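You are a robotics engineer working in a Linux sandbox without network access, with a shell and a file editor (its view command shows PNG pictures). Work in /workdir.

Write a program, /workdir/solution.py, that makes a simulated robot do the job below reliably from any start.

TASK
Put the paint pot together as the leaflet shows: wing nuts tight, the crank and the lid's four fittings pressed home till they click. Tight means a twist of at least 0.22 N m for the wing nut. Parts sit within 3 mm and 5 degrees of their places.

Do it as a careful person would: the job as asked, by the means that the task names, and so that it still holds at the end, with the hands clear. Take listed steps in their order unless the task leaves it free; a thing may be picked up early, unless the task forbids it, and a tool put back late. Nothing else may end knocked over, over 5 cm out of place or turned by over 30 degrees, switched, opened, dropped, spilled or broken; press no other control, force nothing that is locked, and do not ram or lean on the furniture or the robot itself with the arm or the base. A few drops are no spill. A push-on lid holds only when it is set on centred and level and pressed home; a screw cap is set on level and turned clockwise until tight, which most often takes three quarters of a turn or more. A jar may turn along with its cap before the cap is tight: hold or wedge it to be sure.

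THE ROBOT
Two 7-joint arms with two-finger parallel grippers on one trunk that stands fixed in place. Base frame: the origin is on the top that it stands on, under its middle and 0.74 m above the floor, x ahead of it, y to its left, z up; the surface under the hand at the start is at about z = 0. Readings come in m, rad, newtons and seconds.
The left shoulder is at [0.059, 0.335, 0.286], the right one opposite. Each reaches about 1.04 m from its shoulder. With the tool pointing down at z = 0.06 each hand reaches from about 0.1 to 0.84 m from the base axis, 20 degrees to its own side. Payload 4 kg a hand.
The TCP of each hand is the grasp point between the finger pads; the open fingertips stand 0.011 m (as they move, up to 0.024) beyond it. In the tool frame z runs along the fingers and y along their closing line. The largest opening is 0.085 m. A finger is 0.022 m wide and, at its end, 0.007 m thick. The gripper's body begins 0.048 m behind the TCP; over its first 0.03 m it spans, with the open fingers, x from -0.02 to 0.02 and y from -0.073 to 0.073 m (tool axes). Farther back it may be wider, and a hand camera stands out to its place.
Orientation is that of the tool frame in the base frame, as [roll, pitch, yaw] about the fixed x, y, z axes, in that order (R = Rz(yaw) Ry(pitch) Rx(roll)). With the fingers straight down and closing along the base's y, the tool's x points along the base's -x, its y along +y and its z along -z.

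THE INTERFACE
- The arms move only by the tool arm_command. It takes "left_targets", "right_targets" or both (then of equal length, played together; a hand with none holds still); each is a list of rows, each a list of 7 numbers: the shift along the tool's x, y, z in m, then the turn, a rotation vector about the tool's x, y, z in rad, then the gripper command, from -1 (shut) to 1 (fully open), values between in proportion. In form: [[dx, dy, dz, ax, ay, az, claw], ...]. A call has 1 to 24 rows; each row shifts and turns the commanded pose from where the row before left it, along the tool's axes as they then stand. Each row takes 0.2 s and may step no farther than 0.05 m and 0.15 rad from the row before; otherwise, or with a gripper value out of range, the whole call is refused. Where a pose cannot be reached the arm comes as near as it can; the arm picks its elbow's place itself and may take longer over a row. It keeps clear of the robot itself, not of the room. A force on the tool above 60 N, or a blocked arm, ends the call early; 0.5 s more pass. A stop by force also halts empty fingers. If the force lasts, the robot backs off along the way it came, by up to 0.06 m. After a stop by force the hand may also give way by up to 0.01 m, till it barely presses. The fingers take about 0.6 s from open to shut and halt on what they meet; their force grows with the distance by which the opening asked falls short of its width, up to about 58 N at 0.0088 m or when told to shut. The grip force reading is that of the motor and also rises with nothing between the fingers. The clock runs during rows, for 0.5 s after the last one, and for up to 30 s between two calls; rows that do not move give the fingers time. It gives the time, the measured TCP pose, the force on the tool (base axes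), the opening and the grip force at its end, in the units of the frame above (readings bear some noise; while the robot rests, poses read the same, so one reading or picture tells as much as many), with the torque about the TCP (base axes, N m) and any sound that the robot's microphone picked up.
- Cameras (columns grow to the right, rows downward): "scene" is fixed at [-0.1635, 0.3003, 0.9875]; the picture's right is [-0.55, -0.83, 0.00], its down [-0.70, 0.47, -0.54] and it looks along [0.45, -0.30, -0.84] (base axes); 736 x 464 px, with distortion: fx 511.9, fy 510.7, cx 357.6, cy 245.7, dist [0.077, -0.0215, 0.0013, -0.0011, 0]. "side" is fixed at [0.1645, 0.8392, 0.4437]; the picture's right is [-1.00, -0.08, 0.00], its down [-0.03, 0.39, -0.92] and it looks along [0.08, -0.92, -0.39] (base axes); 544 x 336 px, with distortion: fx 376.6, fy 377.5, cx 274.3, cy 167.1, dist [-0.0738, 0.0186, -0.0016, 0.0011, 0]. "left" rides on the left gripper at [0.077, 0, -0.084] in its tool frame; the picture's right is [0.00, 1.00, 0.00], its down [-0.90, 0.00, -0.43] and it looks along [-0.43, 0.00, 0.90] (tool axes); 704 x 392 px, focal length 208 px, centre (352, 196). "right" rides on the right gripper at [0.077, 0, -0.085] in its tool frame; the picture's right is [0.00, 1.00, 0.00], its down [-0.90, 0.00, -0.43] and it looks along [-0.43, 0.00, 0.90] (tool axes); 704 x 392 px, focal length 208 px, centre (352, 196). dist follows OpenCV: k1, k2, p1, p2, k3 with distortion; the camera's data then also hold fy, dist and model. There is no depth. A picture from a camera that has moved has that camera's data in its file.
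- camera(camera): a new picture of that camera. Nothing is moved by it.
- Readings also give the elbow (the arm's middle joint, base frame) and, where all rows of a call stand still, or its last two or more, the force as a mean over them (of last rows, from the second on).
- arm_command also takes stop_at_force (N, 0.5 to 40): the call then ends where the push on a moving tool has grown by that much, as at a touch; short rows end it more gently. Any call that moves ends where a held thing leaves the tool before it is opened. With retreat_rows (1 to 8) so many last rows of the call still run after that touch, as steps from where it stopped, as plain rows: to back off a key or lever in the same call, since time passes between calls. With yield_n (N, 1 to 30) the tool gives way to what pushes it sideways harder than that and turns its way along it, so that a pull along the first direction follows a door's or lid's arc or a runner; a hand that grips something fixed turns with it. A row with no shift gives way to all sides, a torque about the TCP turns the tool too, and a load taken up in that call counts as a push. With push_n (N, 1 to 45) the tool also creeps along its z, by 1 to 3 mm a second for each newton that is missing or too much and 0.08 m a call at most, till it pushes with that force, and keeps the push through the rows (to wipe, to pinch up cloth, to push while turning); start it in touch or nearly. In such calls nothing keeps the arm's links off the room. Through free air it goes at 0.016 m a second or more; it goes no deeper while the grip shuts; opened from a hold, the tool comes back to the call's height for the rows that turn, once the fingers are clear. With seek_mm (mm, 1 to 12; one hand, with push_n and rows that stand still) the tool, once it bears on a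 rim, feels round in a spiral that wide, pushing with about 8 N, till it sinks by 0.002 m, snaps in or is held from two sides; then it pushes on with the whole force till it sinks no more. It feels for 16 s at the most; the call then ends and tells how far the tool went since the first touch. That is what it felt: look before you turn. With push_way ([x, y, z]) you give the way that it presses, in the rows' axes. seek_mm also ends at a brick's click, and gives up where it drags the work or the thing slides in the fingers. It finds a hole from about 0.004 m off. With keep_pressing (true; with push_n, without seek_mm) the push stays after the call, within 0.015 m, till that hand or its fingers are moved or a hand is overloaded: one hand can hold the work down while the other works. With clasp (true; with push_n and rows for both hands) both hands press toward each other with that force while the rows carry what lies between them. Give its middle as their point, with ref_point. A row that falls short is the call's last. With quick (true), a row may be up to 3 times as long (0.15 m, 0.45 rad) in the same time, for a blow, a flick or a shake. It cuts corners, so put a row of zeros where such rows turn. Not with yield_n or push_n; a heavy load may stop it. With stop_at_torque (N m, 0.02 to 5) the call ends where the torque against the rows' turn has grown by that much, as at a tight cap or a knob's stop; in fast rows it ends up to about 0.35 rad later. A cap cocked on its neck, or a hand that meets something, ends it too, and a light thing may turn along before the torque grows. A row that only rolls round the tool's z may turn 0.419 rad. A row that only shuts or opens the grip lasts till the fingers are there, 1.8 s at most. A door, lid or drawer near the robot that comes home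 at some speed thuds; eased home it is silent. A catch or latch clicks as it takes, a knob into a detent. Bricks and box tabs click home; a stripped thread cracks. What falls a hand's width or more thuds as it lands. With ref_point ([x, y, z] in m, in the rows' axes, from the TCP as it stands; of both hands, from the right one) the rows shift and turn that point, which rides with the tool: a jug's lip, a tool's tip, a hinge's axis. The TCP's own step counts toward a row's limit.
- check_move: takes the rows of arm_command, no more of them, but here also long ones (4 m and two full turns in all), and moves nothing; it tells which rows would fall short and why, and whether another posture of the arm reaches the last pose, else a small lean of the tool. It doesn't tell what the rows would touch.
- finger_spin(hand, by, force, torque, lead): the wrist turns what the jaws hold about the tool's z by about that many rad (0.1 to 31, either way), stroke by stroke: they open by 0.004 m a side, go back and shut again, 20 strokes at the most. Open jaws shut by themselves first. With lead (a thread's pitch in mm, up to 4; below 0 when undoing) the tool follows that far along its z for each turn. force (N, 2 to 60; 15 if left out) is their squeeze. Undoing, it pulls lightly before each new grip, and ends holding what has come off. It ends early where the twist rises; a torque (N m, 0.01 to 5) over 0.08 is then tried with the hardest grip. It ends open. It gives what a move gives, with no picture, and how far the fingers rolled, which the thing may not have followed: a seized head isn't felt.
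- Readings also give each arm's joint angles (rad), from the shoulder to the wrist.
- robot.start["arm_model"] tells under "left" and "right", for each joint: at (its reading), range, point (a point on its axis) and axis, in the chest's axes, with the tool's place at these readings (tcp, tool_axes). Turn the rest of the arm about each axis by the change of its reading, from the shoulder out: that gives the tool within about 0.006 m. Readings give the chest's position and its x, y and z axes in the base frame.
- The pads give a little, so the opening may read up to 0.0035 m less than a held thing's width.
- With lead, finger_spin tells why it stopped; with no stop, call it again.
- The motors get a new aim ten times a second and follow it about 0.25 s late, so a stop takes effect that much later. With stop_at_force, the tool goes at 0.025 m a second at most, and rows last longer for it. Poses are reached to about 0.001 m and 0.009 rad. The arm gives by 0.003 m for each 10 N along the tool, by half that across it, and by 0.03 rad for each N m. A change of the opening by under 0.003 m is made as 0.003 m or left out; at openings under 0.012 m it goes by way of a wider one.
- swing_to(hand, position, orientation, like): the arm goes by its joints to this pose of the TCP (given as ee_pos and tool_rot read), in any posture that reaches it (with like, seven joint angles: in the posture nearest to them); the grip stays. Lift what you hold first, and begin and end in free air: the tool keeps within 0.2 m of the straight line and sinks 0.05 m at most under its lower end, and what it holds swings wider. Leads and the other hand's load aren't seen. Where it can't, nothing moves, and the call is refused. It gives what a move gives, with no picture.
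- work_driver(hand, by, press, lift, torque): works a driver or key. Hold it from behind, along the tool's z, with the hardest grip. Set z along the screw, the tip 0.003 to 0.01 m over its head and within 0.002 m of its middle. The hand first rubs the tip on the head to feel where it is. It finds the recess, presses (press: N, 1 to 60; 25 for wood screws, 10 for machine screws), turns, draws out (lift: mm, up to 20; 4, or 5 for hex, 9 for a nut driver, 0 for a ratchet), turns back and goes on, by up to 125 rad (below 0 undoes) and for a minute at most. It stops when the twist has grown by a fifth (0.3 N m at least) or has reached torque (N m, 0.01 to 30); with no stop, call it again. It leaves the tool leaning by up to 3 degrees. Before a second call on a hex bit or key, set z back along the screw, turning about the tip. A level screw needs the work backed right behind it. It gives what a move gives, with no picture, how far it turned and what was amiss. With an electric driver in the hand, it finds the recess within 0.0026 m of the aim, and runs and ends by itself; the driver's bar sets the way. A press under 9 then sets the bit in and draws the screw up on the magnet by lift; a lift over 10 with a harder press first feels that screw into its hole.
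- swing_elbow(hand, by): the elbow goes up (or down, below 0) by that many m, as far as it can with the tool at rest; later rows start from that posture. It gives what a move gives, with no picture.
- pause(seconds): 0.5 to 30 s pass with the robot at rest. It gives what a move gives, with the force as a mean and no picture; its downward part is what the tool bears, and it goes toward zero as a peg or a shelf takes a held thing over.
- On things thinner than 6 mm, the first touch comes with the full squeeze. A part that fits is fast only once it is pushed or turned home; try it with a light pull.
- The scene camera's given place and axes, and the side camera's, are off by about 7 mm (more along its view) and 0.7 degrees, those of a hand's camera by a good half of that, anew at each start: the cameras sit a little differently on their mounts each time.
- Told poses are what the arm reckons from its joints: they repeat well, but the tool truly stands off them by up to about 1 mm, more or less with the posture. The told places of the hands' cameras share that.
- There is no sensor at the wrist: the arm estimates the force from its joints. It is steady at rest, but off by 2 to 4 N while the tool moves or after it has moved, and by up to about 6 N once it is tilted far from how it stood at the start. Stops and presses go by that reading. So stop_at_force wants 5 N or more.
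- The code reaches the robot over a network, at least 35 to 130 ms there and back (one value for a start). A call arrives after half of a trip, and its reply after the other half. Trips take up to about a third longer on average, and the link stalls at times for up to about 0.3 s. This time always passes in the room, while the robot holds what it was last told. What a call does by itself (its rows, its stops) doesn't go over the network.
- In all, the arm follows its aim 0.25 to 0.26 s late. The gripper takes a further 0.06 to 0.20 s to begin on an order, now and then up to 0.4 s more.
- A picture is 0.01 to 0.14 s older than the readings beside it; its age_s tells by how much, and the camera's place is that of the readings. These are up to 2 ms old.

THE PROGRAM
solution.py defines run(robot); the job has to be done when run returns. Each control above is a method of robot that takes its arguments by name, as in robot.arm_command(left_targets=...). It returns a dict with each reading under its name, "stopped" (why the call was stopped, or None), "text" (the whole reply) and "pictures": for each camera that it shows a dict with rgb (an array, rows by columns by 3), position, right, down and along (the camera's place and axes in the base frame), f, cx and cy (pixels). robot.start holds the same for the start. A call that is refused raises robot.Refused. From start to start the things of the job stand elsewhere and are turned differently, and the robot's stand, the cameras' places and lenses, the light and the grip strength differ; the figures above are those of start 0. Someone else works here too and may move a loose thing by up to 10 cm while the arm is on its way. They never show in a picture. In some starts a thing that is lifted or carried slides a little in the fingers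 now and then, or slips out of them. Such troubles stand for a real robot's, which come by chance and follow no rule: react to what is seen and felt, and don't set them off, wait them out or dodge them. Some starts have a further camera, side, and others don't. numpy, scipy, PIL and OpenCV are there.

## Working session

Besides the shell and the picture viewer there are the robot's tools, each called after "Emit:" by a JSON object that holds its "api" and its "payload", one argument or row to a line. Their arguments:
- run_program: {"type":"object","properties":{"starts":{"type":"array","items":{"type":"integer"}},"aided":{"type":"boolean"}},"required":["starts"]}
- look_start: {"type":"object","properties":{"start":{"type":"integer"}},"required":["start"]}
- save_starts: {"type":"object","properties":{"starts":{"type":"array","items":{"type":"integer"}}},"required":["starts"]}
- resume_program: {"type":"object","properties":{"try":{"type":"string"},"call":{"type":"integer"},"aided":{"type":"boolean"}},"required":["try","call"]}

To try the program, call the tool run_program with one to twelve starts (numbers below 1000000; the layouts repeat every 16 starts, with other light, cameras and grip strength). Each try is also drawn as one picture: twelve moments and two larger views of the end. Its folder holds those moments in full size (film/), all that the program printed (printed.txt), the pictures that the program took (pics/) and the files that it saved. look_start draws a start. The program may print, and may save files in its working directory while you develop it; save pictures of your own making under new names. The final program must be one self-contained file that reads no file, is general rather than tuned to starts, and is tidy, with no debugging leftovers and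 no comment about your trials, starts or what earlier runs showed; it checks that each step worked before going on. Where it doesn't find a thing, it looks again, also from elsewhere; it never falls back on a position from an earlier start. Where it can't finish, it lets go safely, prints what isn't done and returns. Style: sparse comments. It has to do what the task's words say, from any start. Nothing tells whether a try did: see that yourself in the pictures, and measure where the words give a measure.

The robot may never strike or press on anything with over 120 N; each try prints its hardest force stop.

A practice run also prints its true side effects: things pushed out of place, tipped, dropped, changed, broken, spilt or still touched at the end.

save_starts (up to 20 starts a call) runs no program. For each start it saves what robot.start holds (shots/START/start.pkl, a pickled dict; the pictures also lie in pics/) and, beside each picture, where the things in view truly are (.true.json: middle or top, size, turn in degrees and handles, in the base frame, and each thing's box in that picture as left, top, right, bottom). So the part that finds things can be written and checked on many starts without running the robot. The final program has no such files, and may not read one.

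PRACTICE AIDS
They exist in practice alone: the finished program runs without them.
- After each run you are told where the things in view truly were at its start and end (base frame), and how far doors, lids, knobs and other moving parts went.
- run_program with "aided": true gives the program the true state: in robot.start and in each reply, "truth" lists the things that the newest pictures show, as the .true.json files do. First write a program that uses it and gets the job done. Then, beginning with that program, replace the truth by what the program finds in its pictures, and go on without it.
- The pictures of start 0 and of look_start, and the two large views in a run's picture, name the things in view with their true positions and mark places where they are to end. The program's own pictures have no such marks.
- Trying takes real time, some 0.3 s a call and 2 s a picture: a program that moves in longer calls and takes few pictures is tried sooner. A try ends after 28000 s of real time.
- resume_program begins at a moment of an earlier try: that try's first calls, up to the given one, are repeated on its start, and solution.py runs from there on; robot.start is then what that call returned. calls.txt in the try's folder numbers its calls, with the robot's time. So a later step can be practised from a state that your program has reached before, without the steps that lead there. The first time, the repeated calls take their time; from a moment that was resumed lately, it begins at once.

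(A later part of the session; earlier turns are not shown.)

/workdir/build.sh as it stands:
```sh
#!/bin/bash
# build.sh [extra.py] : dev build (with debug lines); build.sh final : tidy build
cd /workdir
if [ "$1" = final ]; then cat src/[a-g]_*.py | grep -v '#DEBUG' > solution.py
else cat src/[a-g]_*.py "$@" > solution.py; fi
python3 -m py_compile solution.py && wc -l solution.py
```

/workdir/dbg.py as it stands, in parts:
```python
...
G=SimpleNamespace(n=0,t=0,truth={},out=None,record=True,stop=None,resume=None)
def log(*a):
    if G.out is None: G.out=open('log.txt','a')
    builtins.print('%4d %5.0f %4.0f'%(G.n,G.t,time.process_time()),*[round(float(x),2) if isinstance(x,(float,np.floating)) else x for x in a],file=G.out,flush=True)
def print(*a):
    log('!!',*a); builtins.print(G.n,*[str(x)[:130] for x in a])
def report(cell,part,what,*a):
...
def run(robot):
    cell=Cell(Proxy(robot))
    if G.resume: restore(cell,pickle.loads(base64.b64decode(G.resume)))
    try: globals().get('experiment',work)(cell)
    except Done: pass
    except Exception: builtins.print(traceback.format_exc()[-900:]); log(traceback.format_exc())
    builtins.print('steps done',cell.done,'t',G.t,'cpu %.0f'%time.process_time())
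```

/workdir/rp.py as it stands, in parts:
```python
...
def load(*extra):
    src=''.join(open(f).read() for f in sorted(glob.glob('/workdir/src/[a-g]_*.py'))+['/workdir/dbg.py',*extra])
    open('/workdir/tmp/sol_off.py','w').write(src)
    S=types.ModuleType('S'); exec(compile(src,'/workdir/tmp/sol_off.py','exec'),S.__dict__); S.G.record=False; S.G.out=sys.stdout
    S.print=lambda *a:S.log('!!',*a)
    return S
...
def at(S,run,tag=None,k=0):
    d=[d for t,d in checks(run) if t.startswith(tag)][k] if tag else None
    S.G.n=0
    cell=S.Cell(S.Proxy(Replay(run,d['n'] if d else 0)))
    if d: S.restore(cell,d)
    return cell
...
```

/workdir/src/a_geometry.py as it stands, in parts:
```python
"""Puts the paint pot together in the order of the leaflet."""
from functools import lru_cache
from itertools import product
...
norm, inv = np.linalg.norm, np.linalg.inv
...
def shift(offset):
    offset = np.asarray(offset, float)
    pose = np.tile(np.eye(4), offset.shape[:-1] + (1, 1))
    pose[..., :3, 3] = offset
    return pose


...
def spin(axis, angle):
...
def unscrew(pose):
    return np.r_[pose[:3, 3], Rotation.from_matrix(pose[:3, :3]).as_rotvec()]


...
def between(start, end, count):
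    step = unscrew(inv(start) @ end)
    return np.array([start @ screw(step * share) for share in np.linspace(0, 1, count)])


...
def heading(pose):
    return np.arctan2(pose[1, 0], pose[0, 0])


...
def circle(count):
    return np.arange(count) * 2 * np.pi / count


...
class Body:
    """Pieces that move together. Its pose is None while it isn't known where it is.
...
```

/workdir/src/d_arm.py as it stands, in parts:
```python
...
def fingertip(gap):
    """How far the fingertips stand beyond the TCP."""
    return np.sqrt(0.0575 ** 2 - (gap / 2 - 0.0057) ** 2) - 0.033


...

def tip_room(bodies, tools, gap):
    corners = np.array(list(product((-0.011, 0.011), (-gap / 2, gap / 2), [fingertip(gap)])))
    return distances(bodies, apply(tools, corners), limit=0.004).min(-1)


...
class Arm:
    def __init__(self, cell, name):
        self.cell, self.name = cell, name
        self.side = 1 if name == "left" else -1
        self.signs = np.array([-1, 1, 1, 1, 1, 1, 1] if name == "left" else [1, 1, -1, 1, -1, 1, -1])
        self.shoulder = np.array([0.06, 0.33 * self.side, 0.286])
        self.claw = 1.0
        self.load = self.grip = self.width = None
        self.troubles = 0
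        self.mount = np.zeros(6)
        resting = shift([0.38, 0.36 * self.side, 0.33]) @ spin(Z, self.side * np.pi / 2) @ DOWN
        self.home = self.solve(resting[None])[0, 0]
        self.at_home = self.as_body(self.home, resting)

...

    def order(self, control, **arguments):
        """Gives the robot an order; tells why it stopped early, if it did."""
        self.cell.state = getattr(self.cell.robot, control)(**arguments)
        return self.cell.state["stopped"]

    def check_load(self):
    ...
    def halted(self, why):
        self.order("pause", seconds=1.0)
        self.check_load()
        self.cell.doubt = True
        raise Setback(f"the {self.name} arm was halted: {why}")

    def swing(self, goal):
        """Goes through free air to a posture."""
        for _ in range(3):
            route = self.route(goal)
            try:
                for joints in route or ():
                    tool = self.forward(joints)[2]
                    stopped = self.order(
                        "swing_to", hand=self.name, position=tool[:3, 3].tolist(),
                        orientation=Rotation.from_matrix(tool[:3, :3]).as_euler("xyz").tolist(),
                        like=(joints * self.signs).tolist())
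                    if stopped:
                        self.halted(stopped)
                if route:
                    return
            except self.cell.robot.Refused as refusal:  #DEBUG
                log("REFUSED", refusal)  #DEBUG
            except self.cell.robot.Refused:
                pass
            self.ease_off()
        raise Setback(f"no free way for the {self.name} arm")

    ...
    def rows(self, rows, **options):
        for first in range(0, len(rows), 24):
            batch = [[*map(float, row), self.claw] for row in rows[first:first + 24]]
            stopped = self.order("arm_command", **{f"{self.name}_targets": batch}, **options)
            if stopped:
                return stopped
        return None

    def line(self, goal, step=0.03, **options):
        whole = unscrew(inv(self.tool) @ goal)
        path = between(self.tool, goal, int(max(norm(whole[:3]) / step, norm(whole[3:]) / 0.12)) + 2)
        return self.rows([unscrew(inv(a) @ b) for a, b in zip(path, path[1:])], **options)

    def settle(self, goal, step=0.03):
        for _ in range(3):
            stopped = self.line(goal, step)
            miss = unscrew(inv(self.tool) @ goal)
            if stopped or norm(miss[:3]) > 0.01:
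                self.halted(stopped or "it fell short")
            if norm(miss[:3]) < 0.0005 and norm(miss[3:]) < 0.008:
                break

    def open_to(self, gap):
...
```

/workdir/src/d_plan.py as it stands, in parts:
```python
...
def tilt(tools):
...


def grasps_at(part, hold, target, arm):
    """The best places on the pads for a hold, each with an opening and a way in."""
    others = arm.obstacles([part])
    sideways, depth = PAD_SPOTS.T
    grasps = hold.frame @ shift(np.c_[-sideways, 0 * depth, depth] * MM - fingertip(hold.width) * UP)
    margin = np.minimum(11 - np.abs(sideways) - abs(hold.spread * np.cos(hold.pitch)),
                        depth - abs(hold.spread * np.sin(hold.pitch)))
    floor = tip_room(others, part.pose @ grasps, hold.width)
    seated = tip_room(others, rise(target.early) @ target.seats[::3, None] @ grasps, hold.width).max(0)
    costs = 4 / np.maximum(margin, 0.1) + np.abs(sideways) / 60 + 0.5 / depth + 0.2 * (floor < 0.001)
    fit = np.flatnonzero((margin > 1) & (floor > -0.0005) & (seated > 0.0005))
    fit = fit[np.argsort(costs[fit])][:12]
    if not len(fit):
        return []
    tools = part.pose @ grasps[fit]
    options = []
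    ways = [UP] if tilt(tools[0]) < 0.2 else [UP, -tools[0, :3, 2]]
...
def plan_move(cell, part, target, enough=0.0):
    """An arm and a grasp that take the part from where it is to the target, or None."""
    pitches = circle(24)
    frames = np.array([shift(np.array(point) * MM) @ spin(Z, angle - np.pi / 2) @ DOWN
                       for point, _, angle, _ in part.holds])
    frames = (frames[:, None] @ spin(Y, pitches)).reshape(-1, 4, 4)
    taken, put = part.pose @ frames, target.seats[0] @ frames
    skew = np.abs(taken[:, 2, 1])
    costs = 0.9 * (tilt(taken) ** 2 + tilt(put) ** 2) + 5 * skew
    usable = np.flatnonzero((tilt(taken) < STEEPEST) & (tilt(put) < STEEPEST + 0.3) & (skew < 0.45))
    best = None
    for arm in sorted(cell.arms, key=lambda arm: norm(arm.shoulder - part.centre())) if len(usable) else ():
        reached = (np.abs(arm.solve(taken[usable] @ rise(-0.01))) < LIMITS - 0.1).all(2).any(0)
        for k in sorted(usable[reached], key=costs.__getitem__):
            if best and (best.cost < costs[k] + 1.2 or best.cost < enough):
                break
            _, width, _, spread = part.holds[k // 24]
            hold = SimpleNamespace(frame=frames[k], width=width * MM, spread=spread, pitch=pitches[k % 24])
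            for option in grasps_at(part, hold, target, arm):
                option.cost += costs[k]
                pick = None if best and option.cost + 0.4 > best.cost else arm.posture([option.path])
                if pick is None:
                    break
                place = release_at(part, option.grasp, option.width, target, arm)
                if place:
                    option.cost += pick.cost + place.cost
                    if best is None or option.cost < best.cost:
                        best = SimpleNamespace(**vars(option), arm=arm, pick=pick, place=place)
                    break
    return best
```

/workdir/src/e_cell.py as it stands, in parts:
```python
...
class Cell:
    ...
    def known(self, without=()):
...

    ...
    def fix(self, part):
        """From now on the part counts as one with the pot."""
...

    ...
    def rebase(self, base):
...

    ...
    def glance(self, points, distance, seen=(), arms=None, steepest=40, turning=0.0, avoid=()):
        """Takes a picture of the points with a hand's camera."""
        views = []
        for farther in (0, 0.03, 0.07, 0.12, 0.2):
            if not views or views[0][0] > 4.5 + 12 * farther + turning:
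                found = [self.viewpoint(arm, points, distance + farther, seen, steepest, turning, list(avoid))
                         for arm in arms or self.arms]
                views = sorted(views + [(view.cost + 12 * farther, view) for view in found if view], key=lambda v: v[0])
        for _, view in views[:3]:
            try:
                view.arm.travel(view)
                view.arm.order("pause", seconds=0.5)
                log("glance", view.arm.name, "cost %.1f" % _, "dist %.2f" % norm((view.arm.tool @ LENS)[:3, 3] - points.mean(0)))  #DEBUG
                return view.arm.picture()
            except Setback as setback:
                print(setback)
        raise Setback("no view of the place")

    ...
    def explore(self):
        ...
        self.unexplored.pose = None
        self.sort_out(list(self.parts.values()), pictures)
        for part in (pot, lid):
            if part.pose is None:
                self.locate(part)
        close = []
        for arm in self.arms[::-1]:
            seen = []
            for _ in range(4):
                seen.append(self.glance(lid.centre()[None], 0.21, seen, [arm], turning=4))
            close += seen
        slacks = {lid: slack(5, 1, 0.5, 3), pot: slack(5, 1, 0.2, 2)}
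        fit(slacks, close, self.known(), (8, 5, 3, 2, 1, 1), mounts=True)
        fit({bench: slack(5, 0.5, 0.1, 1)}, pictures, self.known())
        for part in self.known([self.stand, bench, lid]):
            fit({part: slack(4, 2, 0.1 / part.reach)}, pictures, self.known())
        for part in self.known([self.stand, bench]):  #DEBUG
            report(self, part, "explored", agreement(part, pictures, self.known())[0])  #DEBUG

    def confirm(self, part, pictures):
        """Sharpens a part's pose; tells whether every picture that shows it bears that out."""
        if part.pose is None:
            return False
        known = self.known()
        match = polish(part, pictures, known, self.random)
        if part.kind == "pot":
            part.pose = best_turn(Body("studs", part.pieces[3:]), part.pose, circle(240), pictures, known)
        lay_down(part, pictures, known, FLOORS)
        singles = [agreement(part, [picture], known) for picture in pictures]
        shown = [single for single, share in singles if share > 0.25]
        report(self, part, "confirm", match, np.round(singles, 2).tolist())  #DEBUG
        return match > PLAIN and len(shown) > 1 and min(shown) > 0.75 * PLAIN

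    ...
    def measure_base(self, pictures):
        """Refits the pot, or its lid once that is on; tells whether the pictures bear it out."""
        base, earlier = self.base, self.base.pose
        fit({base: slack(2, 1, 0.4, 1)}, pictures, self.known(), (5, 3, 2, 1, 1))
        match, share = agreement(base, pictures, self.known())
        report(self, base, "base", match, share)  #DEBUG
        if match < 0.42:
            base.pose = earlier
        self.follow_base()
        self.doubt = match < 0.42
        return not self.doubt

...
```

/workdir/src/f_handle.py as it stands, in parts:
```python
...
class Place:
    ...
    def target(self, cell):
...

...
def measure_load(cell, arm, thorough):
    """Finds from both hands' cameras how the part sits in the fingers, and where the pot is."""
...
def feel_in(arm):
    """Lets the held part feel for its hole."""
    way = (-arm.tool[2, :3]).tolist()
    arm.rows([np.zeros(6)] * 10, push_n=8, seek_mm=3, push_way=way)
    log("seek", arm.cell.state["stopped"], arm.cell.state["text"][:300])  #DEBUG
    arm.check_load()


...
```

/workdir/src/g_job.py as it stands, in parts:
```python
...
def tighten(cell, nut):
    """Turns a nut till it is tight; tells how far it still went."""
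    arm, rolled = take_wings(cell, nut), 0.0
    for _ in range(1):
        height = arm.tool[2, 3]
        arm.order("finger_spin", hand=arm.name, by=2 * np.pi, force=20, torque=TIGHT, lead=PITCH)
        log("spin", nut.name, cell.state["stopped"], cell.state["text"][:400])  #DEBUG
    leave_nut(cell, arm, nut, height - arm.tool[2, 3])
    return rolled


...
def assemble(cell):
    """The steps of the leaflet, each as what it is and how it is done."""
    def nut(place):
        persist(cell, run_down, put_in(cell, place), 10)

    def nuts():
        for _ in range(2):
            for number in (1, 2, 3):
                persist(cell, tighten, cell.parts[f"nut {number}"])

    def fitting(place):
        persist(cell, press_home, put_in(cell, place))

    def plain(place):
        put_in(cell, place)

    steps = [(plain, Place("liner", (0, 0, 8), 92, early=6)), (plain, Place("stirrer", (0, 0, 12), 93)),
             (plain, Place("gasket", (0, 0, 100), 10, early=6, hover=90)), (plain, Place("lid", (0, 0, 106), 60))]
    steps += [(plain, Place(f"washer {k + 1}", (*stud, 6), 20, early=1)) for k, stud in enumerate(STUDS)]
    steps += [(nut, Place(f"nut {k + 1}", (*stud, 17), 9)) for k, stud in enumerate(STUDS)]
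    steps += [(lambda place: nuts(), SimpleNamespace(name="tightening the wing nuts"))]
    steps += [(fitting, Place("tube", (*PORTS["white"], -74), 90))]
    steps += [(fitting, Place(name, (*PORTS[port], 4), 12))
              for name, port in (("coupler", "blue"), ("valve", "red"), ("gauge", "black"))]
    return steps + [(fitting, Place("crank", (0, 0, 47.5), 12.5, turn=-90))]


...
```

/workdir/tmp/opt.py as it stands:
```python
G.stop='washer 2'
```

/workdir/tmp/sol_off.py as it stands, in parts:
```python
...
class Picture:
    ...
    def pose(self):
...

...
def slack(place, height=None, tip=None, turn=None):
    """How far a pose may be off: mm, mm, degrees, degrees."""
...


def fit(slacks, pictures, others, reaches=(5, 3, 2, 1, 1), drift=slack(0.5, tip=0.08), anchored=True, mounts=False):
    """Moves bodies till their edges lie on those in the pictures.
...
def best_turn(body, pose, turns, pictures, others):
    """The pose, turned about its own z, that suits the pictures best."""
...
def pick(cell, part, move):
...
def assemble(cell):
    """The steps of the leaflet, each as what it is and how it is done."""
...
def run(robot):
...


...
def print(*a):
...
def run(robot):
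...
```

```bash
cd /workdir && python3 - <<'E'
s=open('src/d_arm.py').read()
s=s.replace('''def tip_room(bodies, tools, gap):
    corners = np.array(list(product((-0.011, 0.011), (-gap / 2, gap / 2), [fingertip(gap)])))
''','''def tip_room(bodies, tools, gap, thickness=0.0):
    half = gap / 2 + thickness
    corners = np.array(list(product((-0.011, 0.011), (-half, half), [fingertip(gap)])))
''')
s=s.replace('''        self.claw = 1.0
''','''        self.aim, self.claw = self.tool, 1.0
''')
s=s.replace('''    def order(self, control, **arguments):
        """Gives the robot an order; tells why it stopped early, if it did."""
        self.cell.state = getattr(self.cell.robot, control)(**arguments)
        return self.cell.state["stopped"]
''','''    def order(self, control, aim=None, **arguments):
        """Gives the robot an order that ends at an aim; tells why it stopped early, if it did."""
        self.cell.state = getattr(self.cell.robot, control)(**arguments)
        self.aim = self.tool if aim is None or self.cell.state["stopped"] else aim
        return self.cell.state["stopped"]

    def rest(self, seconds=0.5):
        self.order("pause", self.aim, seconds=seconds)
''')
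s=s.replace('''        self.order("pause", seconds=1.0)
''','''        self.rest(1.0)
''')
s=s.replace('''"swing_to", hand=self.name''','''"swing_to", tool, hand=self.name''')
s=s.replace('''            batch = [[*map(float, row), self.claw] for row in rows[first:first + 24]]
            stopped = self.order("arm_command", **{f"{self.name}_targets": batch}, **options)
''','''            batch = [[*map(float, row), self.claw] for row in rows[first:first + 24]]
            aim = reduce(np.matmul, map(screw, rows[first:first + 24]), self.aim)
            stopped = self.order("arm_command", aim, **{f"{self.name}_targets": batch}, **options)
''')
s=s.replace('''        whole = unscrew(inv(self.tool) @ goal)
        path = between(self.tool, goal,''','''        whole = unscrew(inv(self.aim) @ goal)
        path = between(self.aim, goal,''')
s=s.replace('''            if norm(miss[:3]) < 0.0005 and norm(miss[3:]) < 0.008:
                break
''','''            if norm(miss[:3]) < 0.0013 and norm(miss[3:]) < 0.014:
                break
            self.aim = self.tool
''')
open('src/d_arm.py','w').write(s)
s=open('src/a_geometry.py').read()
s=s.replace('import lru_cache','import lru_cache, reduce')
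open('src/a_geometry.py','w').write(s)
s=open('src/e_cell.py').read()
s=s.replace('view.arm.order("pause", seconds=0.5)','view.arm.rest()')
s=s.replace('''        slacks = {lid: slack(5, 1, 0.5, 3), pot: slack(5, 1, 0.2, 2)}
        fit(slacks, close, self.known(), (8, 5, 3, 2, 1, 1), mounts=True)
''','''        pot.pose = self.by_studs(pot.pose, pictures + close)
        slacks = {lid: slack(5, 1, 0.5, 3), pot: slack(5, 1, 0.2, 2)}
        fit(slacks, close, self.known(), (8, 5, 3, 2, 1, 1), mounts=True)
''')
s=s.replace('''            part.pose = best_turn(Body("studs", part.pieces[3:]), part.pose, circle(240), pictures, known)
''','''            part.pose = self.by_studs(part.pose, pictures)
''')
s=s.replace('''    def confirm(self''','''    def by_studs(self, pose, pictures):
        """The pot's pose, turned so that its studs stand where they are seen."""
        pot = self.parts["pot"]
        return best_turn(Body("studs", pot.pieces[3:]), pose, circle(240), pictures, self.known([pot]))

    def confirm(self''')
s=s.replace('''        base, earlier = self.base, self.base.pose
        fit(''','''        base, earlier = self.base, self.base.pose
        base.pose = shift(earlier[:3, 3]) @ spin(Z, heading(earlier))
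        fit(''')
open('src/e_cell.py','w').write(s)
s=open('src/d_plan.py').read()
s=s.replace('''@ grasps, hold.width).max(0)''','''@ grasps, hold.width, 0.01).max(0)''')
open('src/d_plan.py','w').write(s)
s=open('src/f_handle.py').read()
s=s.replace('''    for _ in range(4):
        arm.settle(cell.base.pose @ pose_on_base @ inv(arm.grip), 0.015)
        measure_load(cell, arm, thorough=False)
        miss = unscrew(inv(arm.tool @ arm.grip) @ cell.base.pose @ pose_on_base)
        if norm(miss[:2]) < 0.0006 and norm(miss[3:5]) < 0.03:''','''    for _ in range(3):
        arm.settle(cell.base.pose @ pose_on_base @ inv(arm.grip), 0.015)
        measure_load(cell, arm, thorough=False)
        miss = unscrew(inv(arm.aim @ arm.grip) @ cell.base.pose @ pose_on_base)
        if norm(miss[:2]) < 0.001 and norm(miss[3:5]) < 0.03:''')
open('src/f_handle.py','w').write(s)
E
cat > tmp/q.py <<'E'
import sys; sys.path.insert(0,'/workdir')
from rp import *
import time,cProfile,pstats
S=load(); cell=at(S,'024_start0','liner 0')
pot=cell.base; pot.pose=S.shift(pot.pose[:3,3])
def plan_all(cell):
  for _,place in S.assemble(cell):
    if not hasattr(place,'target'): continue
    part=cell.parts[place.name]; t0=time.process_time()
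    m=S.plan_move(cell,part,place.target(cell),2.5)
    print(place.name,'%.1fs'%(time.process_time()-t0),m and (m.arm.name,round(m.cost,1),np.degrees([S.tilt(m.path[0]),S.tilt(m.place.path[0])]).round(),m.opening,m.touch,(S.inv(m.grasp)[:3,3]*1000).round(1)),flush=True)
    part.pose=cell.base.pose@place.local; cell.fix(part)
    if part.kind=='lid': cell.rebase(part)
cProfile.run('plan_all(cell)','/tmp/prof'); pstats.Stats('/tmp/prof').sort_stats('cumtime').print_stats(12)
E
timeout 550 python3 tmp/q.py | cut -c1-170
```

```text
liner 0.1s ('right', np.float64(2.1), array([1., 0.]), 0.02, np.False_, array([  0. ,  53. , 112.4]))
stirrer 0.1s ('right', np.float64(1.3), array([1., 0.]), 0.024, np.False_, array([  0. ,   0. , 155.5]))
gasket 17.6s ('right', np.float64(3.2), array([1., 0.]), 0.028, np.False_, array([  0., -61.,  24.]))
lid 0.0s ('left', np.float64(1.1), array([0., 0.]), 0.046, np.False_, array([ 0. ,  0. , 38.7]))
washer 1 20.7s None
washer 2 9.8s ('right', np.float64(2.4), array([2., 0.]), 0.038, np.False_, array([ 0. ,  0. , 24.1]))
washer 3 19.2s ('right', np.float64(2.8), array([3., 0.]), 0.038, np.False_, array([ 0. , -0. , 24.1]))
nut 1 0.7s ('left', np.float64(4.1), array([31., 60.]), np.float64(0.053200000000000004), np.True_, array([ 9.7,  0. , 26.8]))
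nut 2 0.5s ('right', np.float64(5.9), array([16., 75.]), np.float64(0.05263484841205414), np.True_, array([-11.4,   0. ,  24.1]))
nut 3 1.0s ('left', np.float64(6.0), array([32., 60.]), np.float64(0.05263484841205414), np.True_, array([ 7.7, -0. , 28.3]))
tube 0.1s ('right', np.float64(1.9), array([1., 0.]), 0.034, np.False_, array([  0. ,   0. , 112.4]))
coupler 1.0s ('left', np.float64(4.4), array([44., 45.]), 0.026000000000000002, np.False_, array([11.5,  0. , 36.4]))
valve 0.5s ('right', np.float64(2.7), array([37., 45.]), 0.033, np.False_, array([17.1,  0. , 42.1]))
gauge 0.1s ('left', np.float64(2.5), array([26., 30.]), 0.056, np.False_, array([16.5, -0. , 38.3]))
crank 0.2s ('left', np.float64(4.8), array([29., 60.]), np.float64(0.032), np.True_, array([-25.6,  36. ,  37.5]))
Tue Dec 29 12:17:10 2026    /tmp/prof

         14594750 function calls (14594680 primitive calls) in 71.567 seconds

   Ordered by: cumulative time
   List reduced from 214 to 12 due to restriction <12>

   ncalls  tottime  percall  cumtime  percall filename:lineno(function)
        1    0.000    0.000   71.567   71.567 {built-in method builtins.exec}
        1    0.000    0.000   71.566   71.566 <string>:1(<module>)
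        1    0.001    0.001   71.566   71.566 /workdir/tmp/q.py:6(plan_all)
       15    0.069    0.005   71.556    4.770 /workdir/tmp/sol_off.py:1094(plan_move)
    12237   18.701    0.002   65.297    0.005 /workdir/tmp/sol_off.py:174(distances)
     7340    0.307    0.000   58.752    0.008 /workdir/tmp/sol_off.py:762(hand_room)
     2089    0.183    0.000   41.955    0.020 /workdir/tmp/sol_off.py:1075(release_at)
   101685   10.707    0.000   26.031    0.000 /workdir/tmp/sol_off.py:120(distance)
     1338    0.316    0.000   24.001    0.018 /workdir/tmp/sol_off.py:1043(grasps_at)
   213383   19.083    0.000   19.083    0.000 {method 'reduce' of 'numpy.ufunc' objects}
    89439    0.079    0.000   11.739    0.000 {method 'max' of 'numpy.ndarray' objects}
```

```bash
cd /workdir && python3 - <<'E'
s=open('src/d_plan.py').read()
s=s.replace('''    costs = 0.9 * (tilt(taken) ** 2 + tilt(put) ** 2) + 5 * skew
''','''    costs = 0.9 * (tilt(taken) ** 2 + tilt(put) ** 2) + 5 * skew + 0.1 * cell.random.random(len(frames))
''')
s=s.replace('''        for k in sorted(usable[reached], key=costs.__getitem__):
            if best and (best.cost < costs[k] + 1.2 or best.cost < enough):
                break
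''','''        for tried, k in enumerate(sorted(usable[reached], key=costs.__getitem__)[:200]):
            if best and best.cost < max(costs[k] + 1.2 + 0.04 * tried, enough):
                break
''')
s=s.replace('''                if place:
                    option.cost += pick.cost + place.cost
                    if best is None or option.cost < best.cost:
                        best = SimpleNamespace(**vars(option), arm=arm, pick=pick, place=place)
                    break
''','''                if place:
                    option.cost += pick.cost + place.cost
                    if best is None or option.cost < best.cost:
                        best = SimpleNamespace(**vars(option), arm=arm, pick=pick, place=place)
                    break
''')
open('src/d_plan.py','w').write(s)
s=open('src/g_job.py').read()
s=s.replace("20, early=1))","20, early=3))")
open('src/g_job.py','w').write(s)
E
sed -i 's/^cProfile.*/plan_all(cell)/' tmp/q.py; timeout 550 python3 tmp/q.py | cut -c1-170 | sed 's/np.float64//g'
```

```text
liner 0.1s ('right', (1.2), array([1., 0.]), 0.02, np.False_, array([  0. , -53. , 112.4]))
stirrer 0.1s ('right', (1.5), array([1., 0.]), 0.024, np.False_, array([  0. ,  -0. , 155.5]))
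gasket 4.1s ('right', (3.3), array([1., 0.]), 0.028, np.False_, array([  0., -61.,  24.]))
lid 0.0s ('left', (1.0), array([0., 0.]), 0.046, np.False_, array([ 0. , -0. , 38.7]))
washer 1 0.1s ('left', (2.2), array([3., 0.]), 0.038, np.False_, array([ 0. ,  0. , 22.8]))
washer 2 1.1s ('left', (2.4), array([17., 15.]), 0.038, np.False_, array([ 8. , -0. , 22.7]))
washer 3 1.1s ('left', (2.1), array([12., 15.]), 0.038, np.False_, array([ 8. , -0. , 22.7]))
nut 1 0.5s ('left', (4.2), array([31., 60.]), (0.053200000000000004), np.True_, array([ 9.7,  0. , 26.8]))
nut 2 0.4s ('right', (5.9), array([16., 75.]), (0.05263484841205414), np.True_, array([-11.4,   0. ,  24.1]))
nut 3 0.9s ('left', (6.1), array([32., 60.]), (0.05263484841205414), np.True_, array([ 7.7, -0. , 28.3]))
tube 0.1s ('right', (1.5), array([1., 0.]), 0.034, np.False_, array([  0. ,   0. , 112.4]))
coupler 0.7s ('left', (4.5), array([44., 45.]), 0.026000000000000002, np.False_, array([11.5,  0. , 36.4]))
valve 0.4s ('right', (2.7), array([37., 45.]), 0.033, np.False_, array([17.1,  0. , 42.1]))
gauge 0.1s ('left', (2.5), array([27., 30.]), 0.056, np.False_, array([-16.5,  -0. ,  38.3]))
crank 0.2s ('left', (4.8), array([29., 60.]), (0.032), np.True_, array([-25.6,  36. ,  37.5]))
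```

```bash
cd /workdir && echo "G.stop=None" > tmp/opt.py && python3 - <<'E'
s=open('dbg.py').read()
s=s.replace("    log('!!',*a); builtins.print(G.n,*[str(x)[:130] for x in a])","    log('!!',*a); G.said=getattr(G,'said',0)+1\n    if G.said<7: builtins.print(G.n,*[str(x)[:100] for x in a])")
s=s.replace("traceback.format_exc()[-900:]","traceback.format_exc()[-300:]")
open('dbg.py','w').write(s)
s=open('src/f_handle.py').read()
s=s.replace('''log("seek", arm.cell.state["stopped"], arm.cell.state["text"][:300])''','''log("seek", arm.cell.state["text"].split("\\n")[0][:200])''')
open('src/f_handle.py','w').write(s)
s=open('src/g_job.py').read()
s=s.replace('''cell.state["stopped"], cell.state["text"][:400])''','''cell.state["stopped"], [l for l in cell.state["text"].split("\\n") if not l.startswith(("left_", "right_", "chest"))])''')
open('src/g_job.py','w').write(s)
E
./build.sh dbg.py tmp/opt.py
```

```text
1952 solution.py
```

Emit:
{"api": "run_program", "payload": {
  "starts": [0,1,2,3],
  "aided": true
}}

```text
start 0: the program ran to its end; ended at 1077 s after 617 calls; force stops 0; side effects: none; picture: runs/025_start0/film.png
truly, at the start (base frame, m): pot liner middle [0.455, -0.345, 0.061], turned -90.0 degrees; paint stirrer middle [0.161, -0.068, 0.077], turned -130.0 degrees; lid gasket middle [0.3, -0.475, 0.025], turned -90.0 degrees; pot lid middle [0.43, 0.085, 0.04], turned -90.0 degrees; nylon washer middle [0.245, 0.005, 0.023], turned -90.0 degrees; nylon washer middle [0.245, 0.06, 0.023], turned -90.0 degrees; nylon washer middle [0.245, 0.115, 0.023], turned -90.0 degrees; wing nut middle [0.292, -0.316, 0.02], turned -177.0 degrees; wing nut middle [0.161, -0.249, 0.008], turned -161.0 degrees; wing nut middle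 [0.168, 0.13, 0.008], turned -146.0 degrees; pressure gauge middle [0.183, 0.186, 0.02], turned -109.0 degrees; relief valve middle [0.227, 0.278, 0.02], turned 128.0 degrees; air coupler middle [0.365, 0.355, 0.009], turned 57.0 degrees; pickup tube middle [0.455, -0.485, 0.072], turned -90.0 degrees; stirrer crank middle [0.485, 0.308, 0.021], turned 110.0 degrees; paint pot middle [0.37, -0.145, 0.078], turned -90.0 degrees
truly, at the end (base frame, m): pot liner middle [0.368, -0.146, 0.069], turned -77.0 degrees; paint stirrer middle [0.367, -0.146, 0.101], turned -162.0 degrees; lid gasket middle [0.367, -0.146, 0.115], turned -46.0 degrees; pot lid middle [0.368, -0.147, 0.136], turned -92.0 degrees; nylon washer middle [0.409, -0.21, 0.126], turned -177.0 degrees; nylon washer middle [0.291, -0.143, 0.126], turned 96.0 degrees; nylon washer middle [0.413, -0.086, 0.126], turned 167.0 degrees; wing nut middle [0.29, -0.316, 0.02], turned -177.0 degrees; wing nut middle [0.173, -0.169, 0.007], turned 165.0 degrees; wing nut middle [0.291, -0.142, 0.144], turned -18.0 degrees; pressure gauge middle [0.183, 0.186, 0.02], turned -109.0 degrees; relief valve middle [0.225, 0.276, 0.02], turned -156.0 degrees; air coupler middle [0.365, 0.355, 0.009], turned 57.0 degrees; pickup tube middle [0.455, -0.485, 0.072], turned -90.0 degrees; stirrer crank middle [0.485, 0.308, 0.021], turned 110.0 degrees; paint pot middle [0.367, -0.146, 0.078], turned -92.0 degrees
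255 no free way for the left arm
262 washer 1: the washer 1 slipped out of the fingers
282 no free way for the right arm
438 nut 1: the fingers missed the nut 1
458 nut 1: the fingers missed the nut 1
549 nut 2: no grasp reaches the nut 2
steps done 8 t 1076.5 cpu 147

start 1: the program ran to its end; ended at 4779 s after 1161 calls; force stops 0; side effects: none; picture: runs/025_start1/film.png
truly, at the start (base frame, m): pot liner middle [0.472, -0.363, 0.061], turned 71.0 degrees; paint stirrer middle [0.495, -0.576, 0.089], turned 143.0 degrees; lid gasket middle [0.3, -0.475, 0.025], turned -90.0 degrees; pot lid middle [0.43, 0.085, 0.04], turned -90.0 degrees; nylon washer middle [0.245, 0.005, 0.023], turned -90.0 degrees; nylon washer middle [0.245, 0.06, 0.023], turned -90.0 degrees; nylon washer middle [0.245, 0.115, 0.023], turned -90.0 degrees; wing nut middle [0.232, -0.181, 0.02], turned -147.0 degrees; wing nut middle [0.231, 0.299, 0.02], turned -67.0 degrees; wing nut middle [0.183, 0.187, 0.008], turned -56.0 degrees; pressure gauge middle [0.423, 0.301, 0.032], turned -148.0 degrees; relief valve middle [0.425, 0.202, 0.02], turned -45.0 degrees; air coupler middle [0.327, 0.29, 0.021], turned 150.0 degrees; pickup tube middle [0.455, -0.485, 0.072], turned -90.0 degrees; stirrer crank middle [0.294, 0.239, 0.021], turned 103.0 degrees; paint pot middle [0.37, -0.145, 0.078], turned -90.0 degrees
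truly, at the end (base frame, m): pot liner middle [0.371, -0.145, 0.069], turned 82.0 degrees; paint stirrer middle [0.495, -0.576, 0.089], turned 143.0 degrees; lid gasket middle [0.3, -0.475, 0.025], turned -90.0 degrees; pot lid middle [0.43, 0.085, 0.04], turned -90.0 degrees; nylon washer middle [0.245, 0.005, 0.023], turned -90.0 degrees; nylon washer middle [0.245, 0.06, 0.023], turned -90.0 degrees; nylon washer middle [0.245, 0.115, 0.023], turned -90.0 degrees; wing nut middle [0.23, -0.182, 0.02], turned -147.0 degrees; wing nut middle [0.232, 0.297, 0.02], turned -67.0 degrees; wing nut middle [0.183, 0.187, 0.008], turned -56.0 degrees; pressure gauge middle [0.423, 0.301, 0.032], turned -148.0 degrees; relief valve middle [0.423, 0.2, 0.02], turned -121.0 degrees; air coupler middle [0.324, 0.284, 0.021], turned -122.0 degrees; pickup tube middle [0.455, -0.485, 0.072], turned -90.0 degrees; stirrer crank middle [0.294, 0.239, 0.021], turned 103.0 degrees; paint pot middle [0.37, -0.145, 0.078], turned -90.0 degrees
198 stirrer: the stirrer wasn't found
298 stirrer: the stirrer wasn't found
400 stirrer: the stirrer wasn't found
510 stirrer: the stirrer wasn't found
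612 stirrer: the stirrer wasn't found
718 stirrer: the stirrer wasn't found
steps done 1 t 4779.5 cpu 1062

start 2: the program ran to its end; ended at 632 s after 369 calls; force stops 1, the hardest at 87 N; side effects: pot lid is still touched; pot washer2 is still touched; picture: runs/025_start2/film.png
truly, at the start (base frame, m): pot liner middle [0.4, -0.223, 0.061], turned -173.0 degrees; paint stirrer middle [0.232, -0.175, 0.089], turned -78.0 degrees; lid gasket middle [0.3, -0.375, 0.025], turned -90.0 degrees; pot lid middle [0.43, 0.185, 0.04], turned -90.0 degrees; nylon washer middle [0.245, 0.105, 0.023], turned -90.0 degrees; nylon washer middle [0.245, 0.16, 0.023], turned -90.0 degrees; nylon washer middle [0.245, 0.215, 0.023], turned -90.0 degrees; wing nut middle [0.17, -0.073, 0.008], turned 102.0 degrees; wing nut middle [0.236, -0.06, 0.02], turned -168.0 degrees; wing nut middle [0.266, 0.258, 0.02], turned -92.0 degrees; pressure gauge middle [0.245, 0.416, 0.032], turned 112.0 degrees; relief valve middle [0.492, 0.408, 0.02], turned 12.0 degrees; air coupler middle [0.281, 0.083, 0.021], turned 135.0 degrees; pickup tube middle [0.455, -0.385, 0.072], turned -90.0 degrees; stirrer crank middle [0.208, 0.262, 0.019], turned 35.0 degrees; paint pot middle [0.37, -0.045, 0.078], turned -90.0 degrees
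truly, at the end (base frame, m): pot liner middle [0.371, -0.045, 0.069], turned -175.0 degrees; paint stirrer middle [0.372, -0.045, 0.101], turned -89.0 degrees; lid gasket middle [0.371, -0.045, 0.115], turned -93.0 degrees; pot lid middle [0.371, -0.046, 0.136], turned -90.0 degrees; nylon washer middle [0.295, -0.046, 0.126], turned -118.0 degrees; nylon washer middle [0.401, 0.035, 0.167], turned -74.0 degrees; nylon washer middle [0.245, 0.215, 0.023], turned -90.0 degrees; wing nut middle [0.17, -0.073, 0.008], turned 102.0 degrees; wing nut middle [0.234, -0.06, 0.02], turned -168.0 degrees; wing nut middle [0.266, 0.255, 0.02], turned -92.0 degrees; pressure gauge middle [0.245, 0.416, 0.032], turned 112.0 degrees; relief valve middle [0.492, 0.41, 0.02], turned 88.0 degrees; air coupler middle [0.275, 0.08, 0.021], turned -158.0 degrees; pickup tube middle [0.455, -0.385, 0.072], turned -90.0 degrees; stirrer crank middle [0.208, 0.262, 0.019], turned 35.0 degrees; paint pot middle [0.37, -0.045, 0.078], turned -90.0 degrees
269 washer 1: the washer 1 sat badly in the fingers
367 washer 2: the right arm was halted: stopped in row 16 (right hand): the force on the tool passed its
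367 washer 2: no place to lay the washer 2 down
367 washer 2: no place to lay the washer 2 down
367 no place to lay the washer 2 down
367 washer 2: no place to lay the washer 2 down
steps done 5 t 632.1 cpu 76

start 3: the program ran to its end; ended at 399 s after 241 calls; force stops 0; side effects: pot gasket is still touched; picture: runs/025_start3/film.png
truly, at the start (base frame, m): pot liner middle [0.351, -0.322, 0.061], turned -5.0 degrees; paint stirrer middle [0.161, -0.118, 0.089], turned 73.0 degrees; lid gasket middle [0.25, -0.475, 0.025], turned -90.0 degrees; pot lid middle [0.38, 0.085, 0.04], turned -90.0 degrees; nylon washer middle [0.195, 0.005, 0.023], turned -90.0 degrees; nylon washer middle [0.195, 0.06, 0.023], turned -90.0 degrees; nylon washer middle [0.195, 0.115, 0.023], turned -90.0 degrees; wing nut middle [0.133, -0.227, 0.007], turned -121.0 degrees; wing nut middle [0.295, 0.316, 0.02], turned -19.0 degrees; wing nut middle [0.11, -0.039, 0.008], turned -29.0 degrees; pressure gauge middle [0.195, 0.246, 0.032], turned -66.0 degrees; relief valve middle [0.266, 0.024, 0.02], turned -114.0 degrees; air coupler middle [0.41, 0.298, 0.021], turned -168.0 degrees; pickup tube middle [0.405, -0.485, 0.072], turned -90.0 degrees; stirrer crank middle [0.449, 0.21, 0.021], turned -149.0 degrees; paint pot middle [0.32, -0.145, 0.078], turned -90.0 degrees
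truly, at the end (base frame, m): pot liner middle [0.319, -0.145, 0.069], turned 2.0 degrees; paint stirrer middle [0.319, -0.145, 0.101], turned 71.0 degrees; lid gasket middle [0.329, -0.15, 0.199], turned -84.0 degrees; pot lid middle [0.38, 0.085, 0.04], turned -90.0 degrees; nylon washer middle [0.195, 0.005, 0.023], turned -90.0 degrees; nylon washer middle [0.195, 0.06, 0.023], turned -90.0 degrees; nylon washer middle [0.195, 0.115, 0.023], turned -90.0 degrees; wing nut middle [0.133, -0.227, 0.007], turned -121.0 degrees; wing nut middle [0.293, 0.317, 0.02], turned -19.0 degrees; wing nut middle [0.11, -0.039, 0.008], turned -29.0 degrees; pressure gauge middle [0.195, 0.246, 0.032], turned -66.0 degrees; relief valve middle [0.264, 0.025, 0.02], turned 171.0 degrees; air coupler middle [0.406, 0.304, 0.021], turned 126.0 degrees; pickup tube middle [0.405, -0.485, 0.072], turned -90.0 degrees; stirrer crank middle [0.449, 0.21, 0.021], turned -149.0 degrees; paint pot middle [0.32, -0.145, 0.078], turned -90.0 degrees
159 gasket: the gasket isn't seen well in the fingers
168 gasket: the gasket isn't seen well in the fingers
177 gasket: the gasket isn't seen well in the fingers
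177 no place to lay the gasket down
186 gasket: the gasket isn't seen well in the fingers
186 no place to lay the gasket down
steps done 2 t 398.7 cpu 51
```

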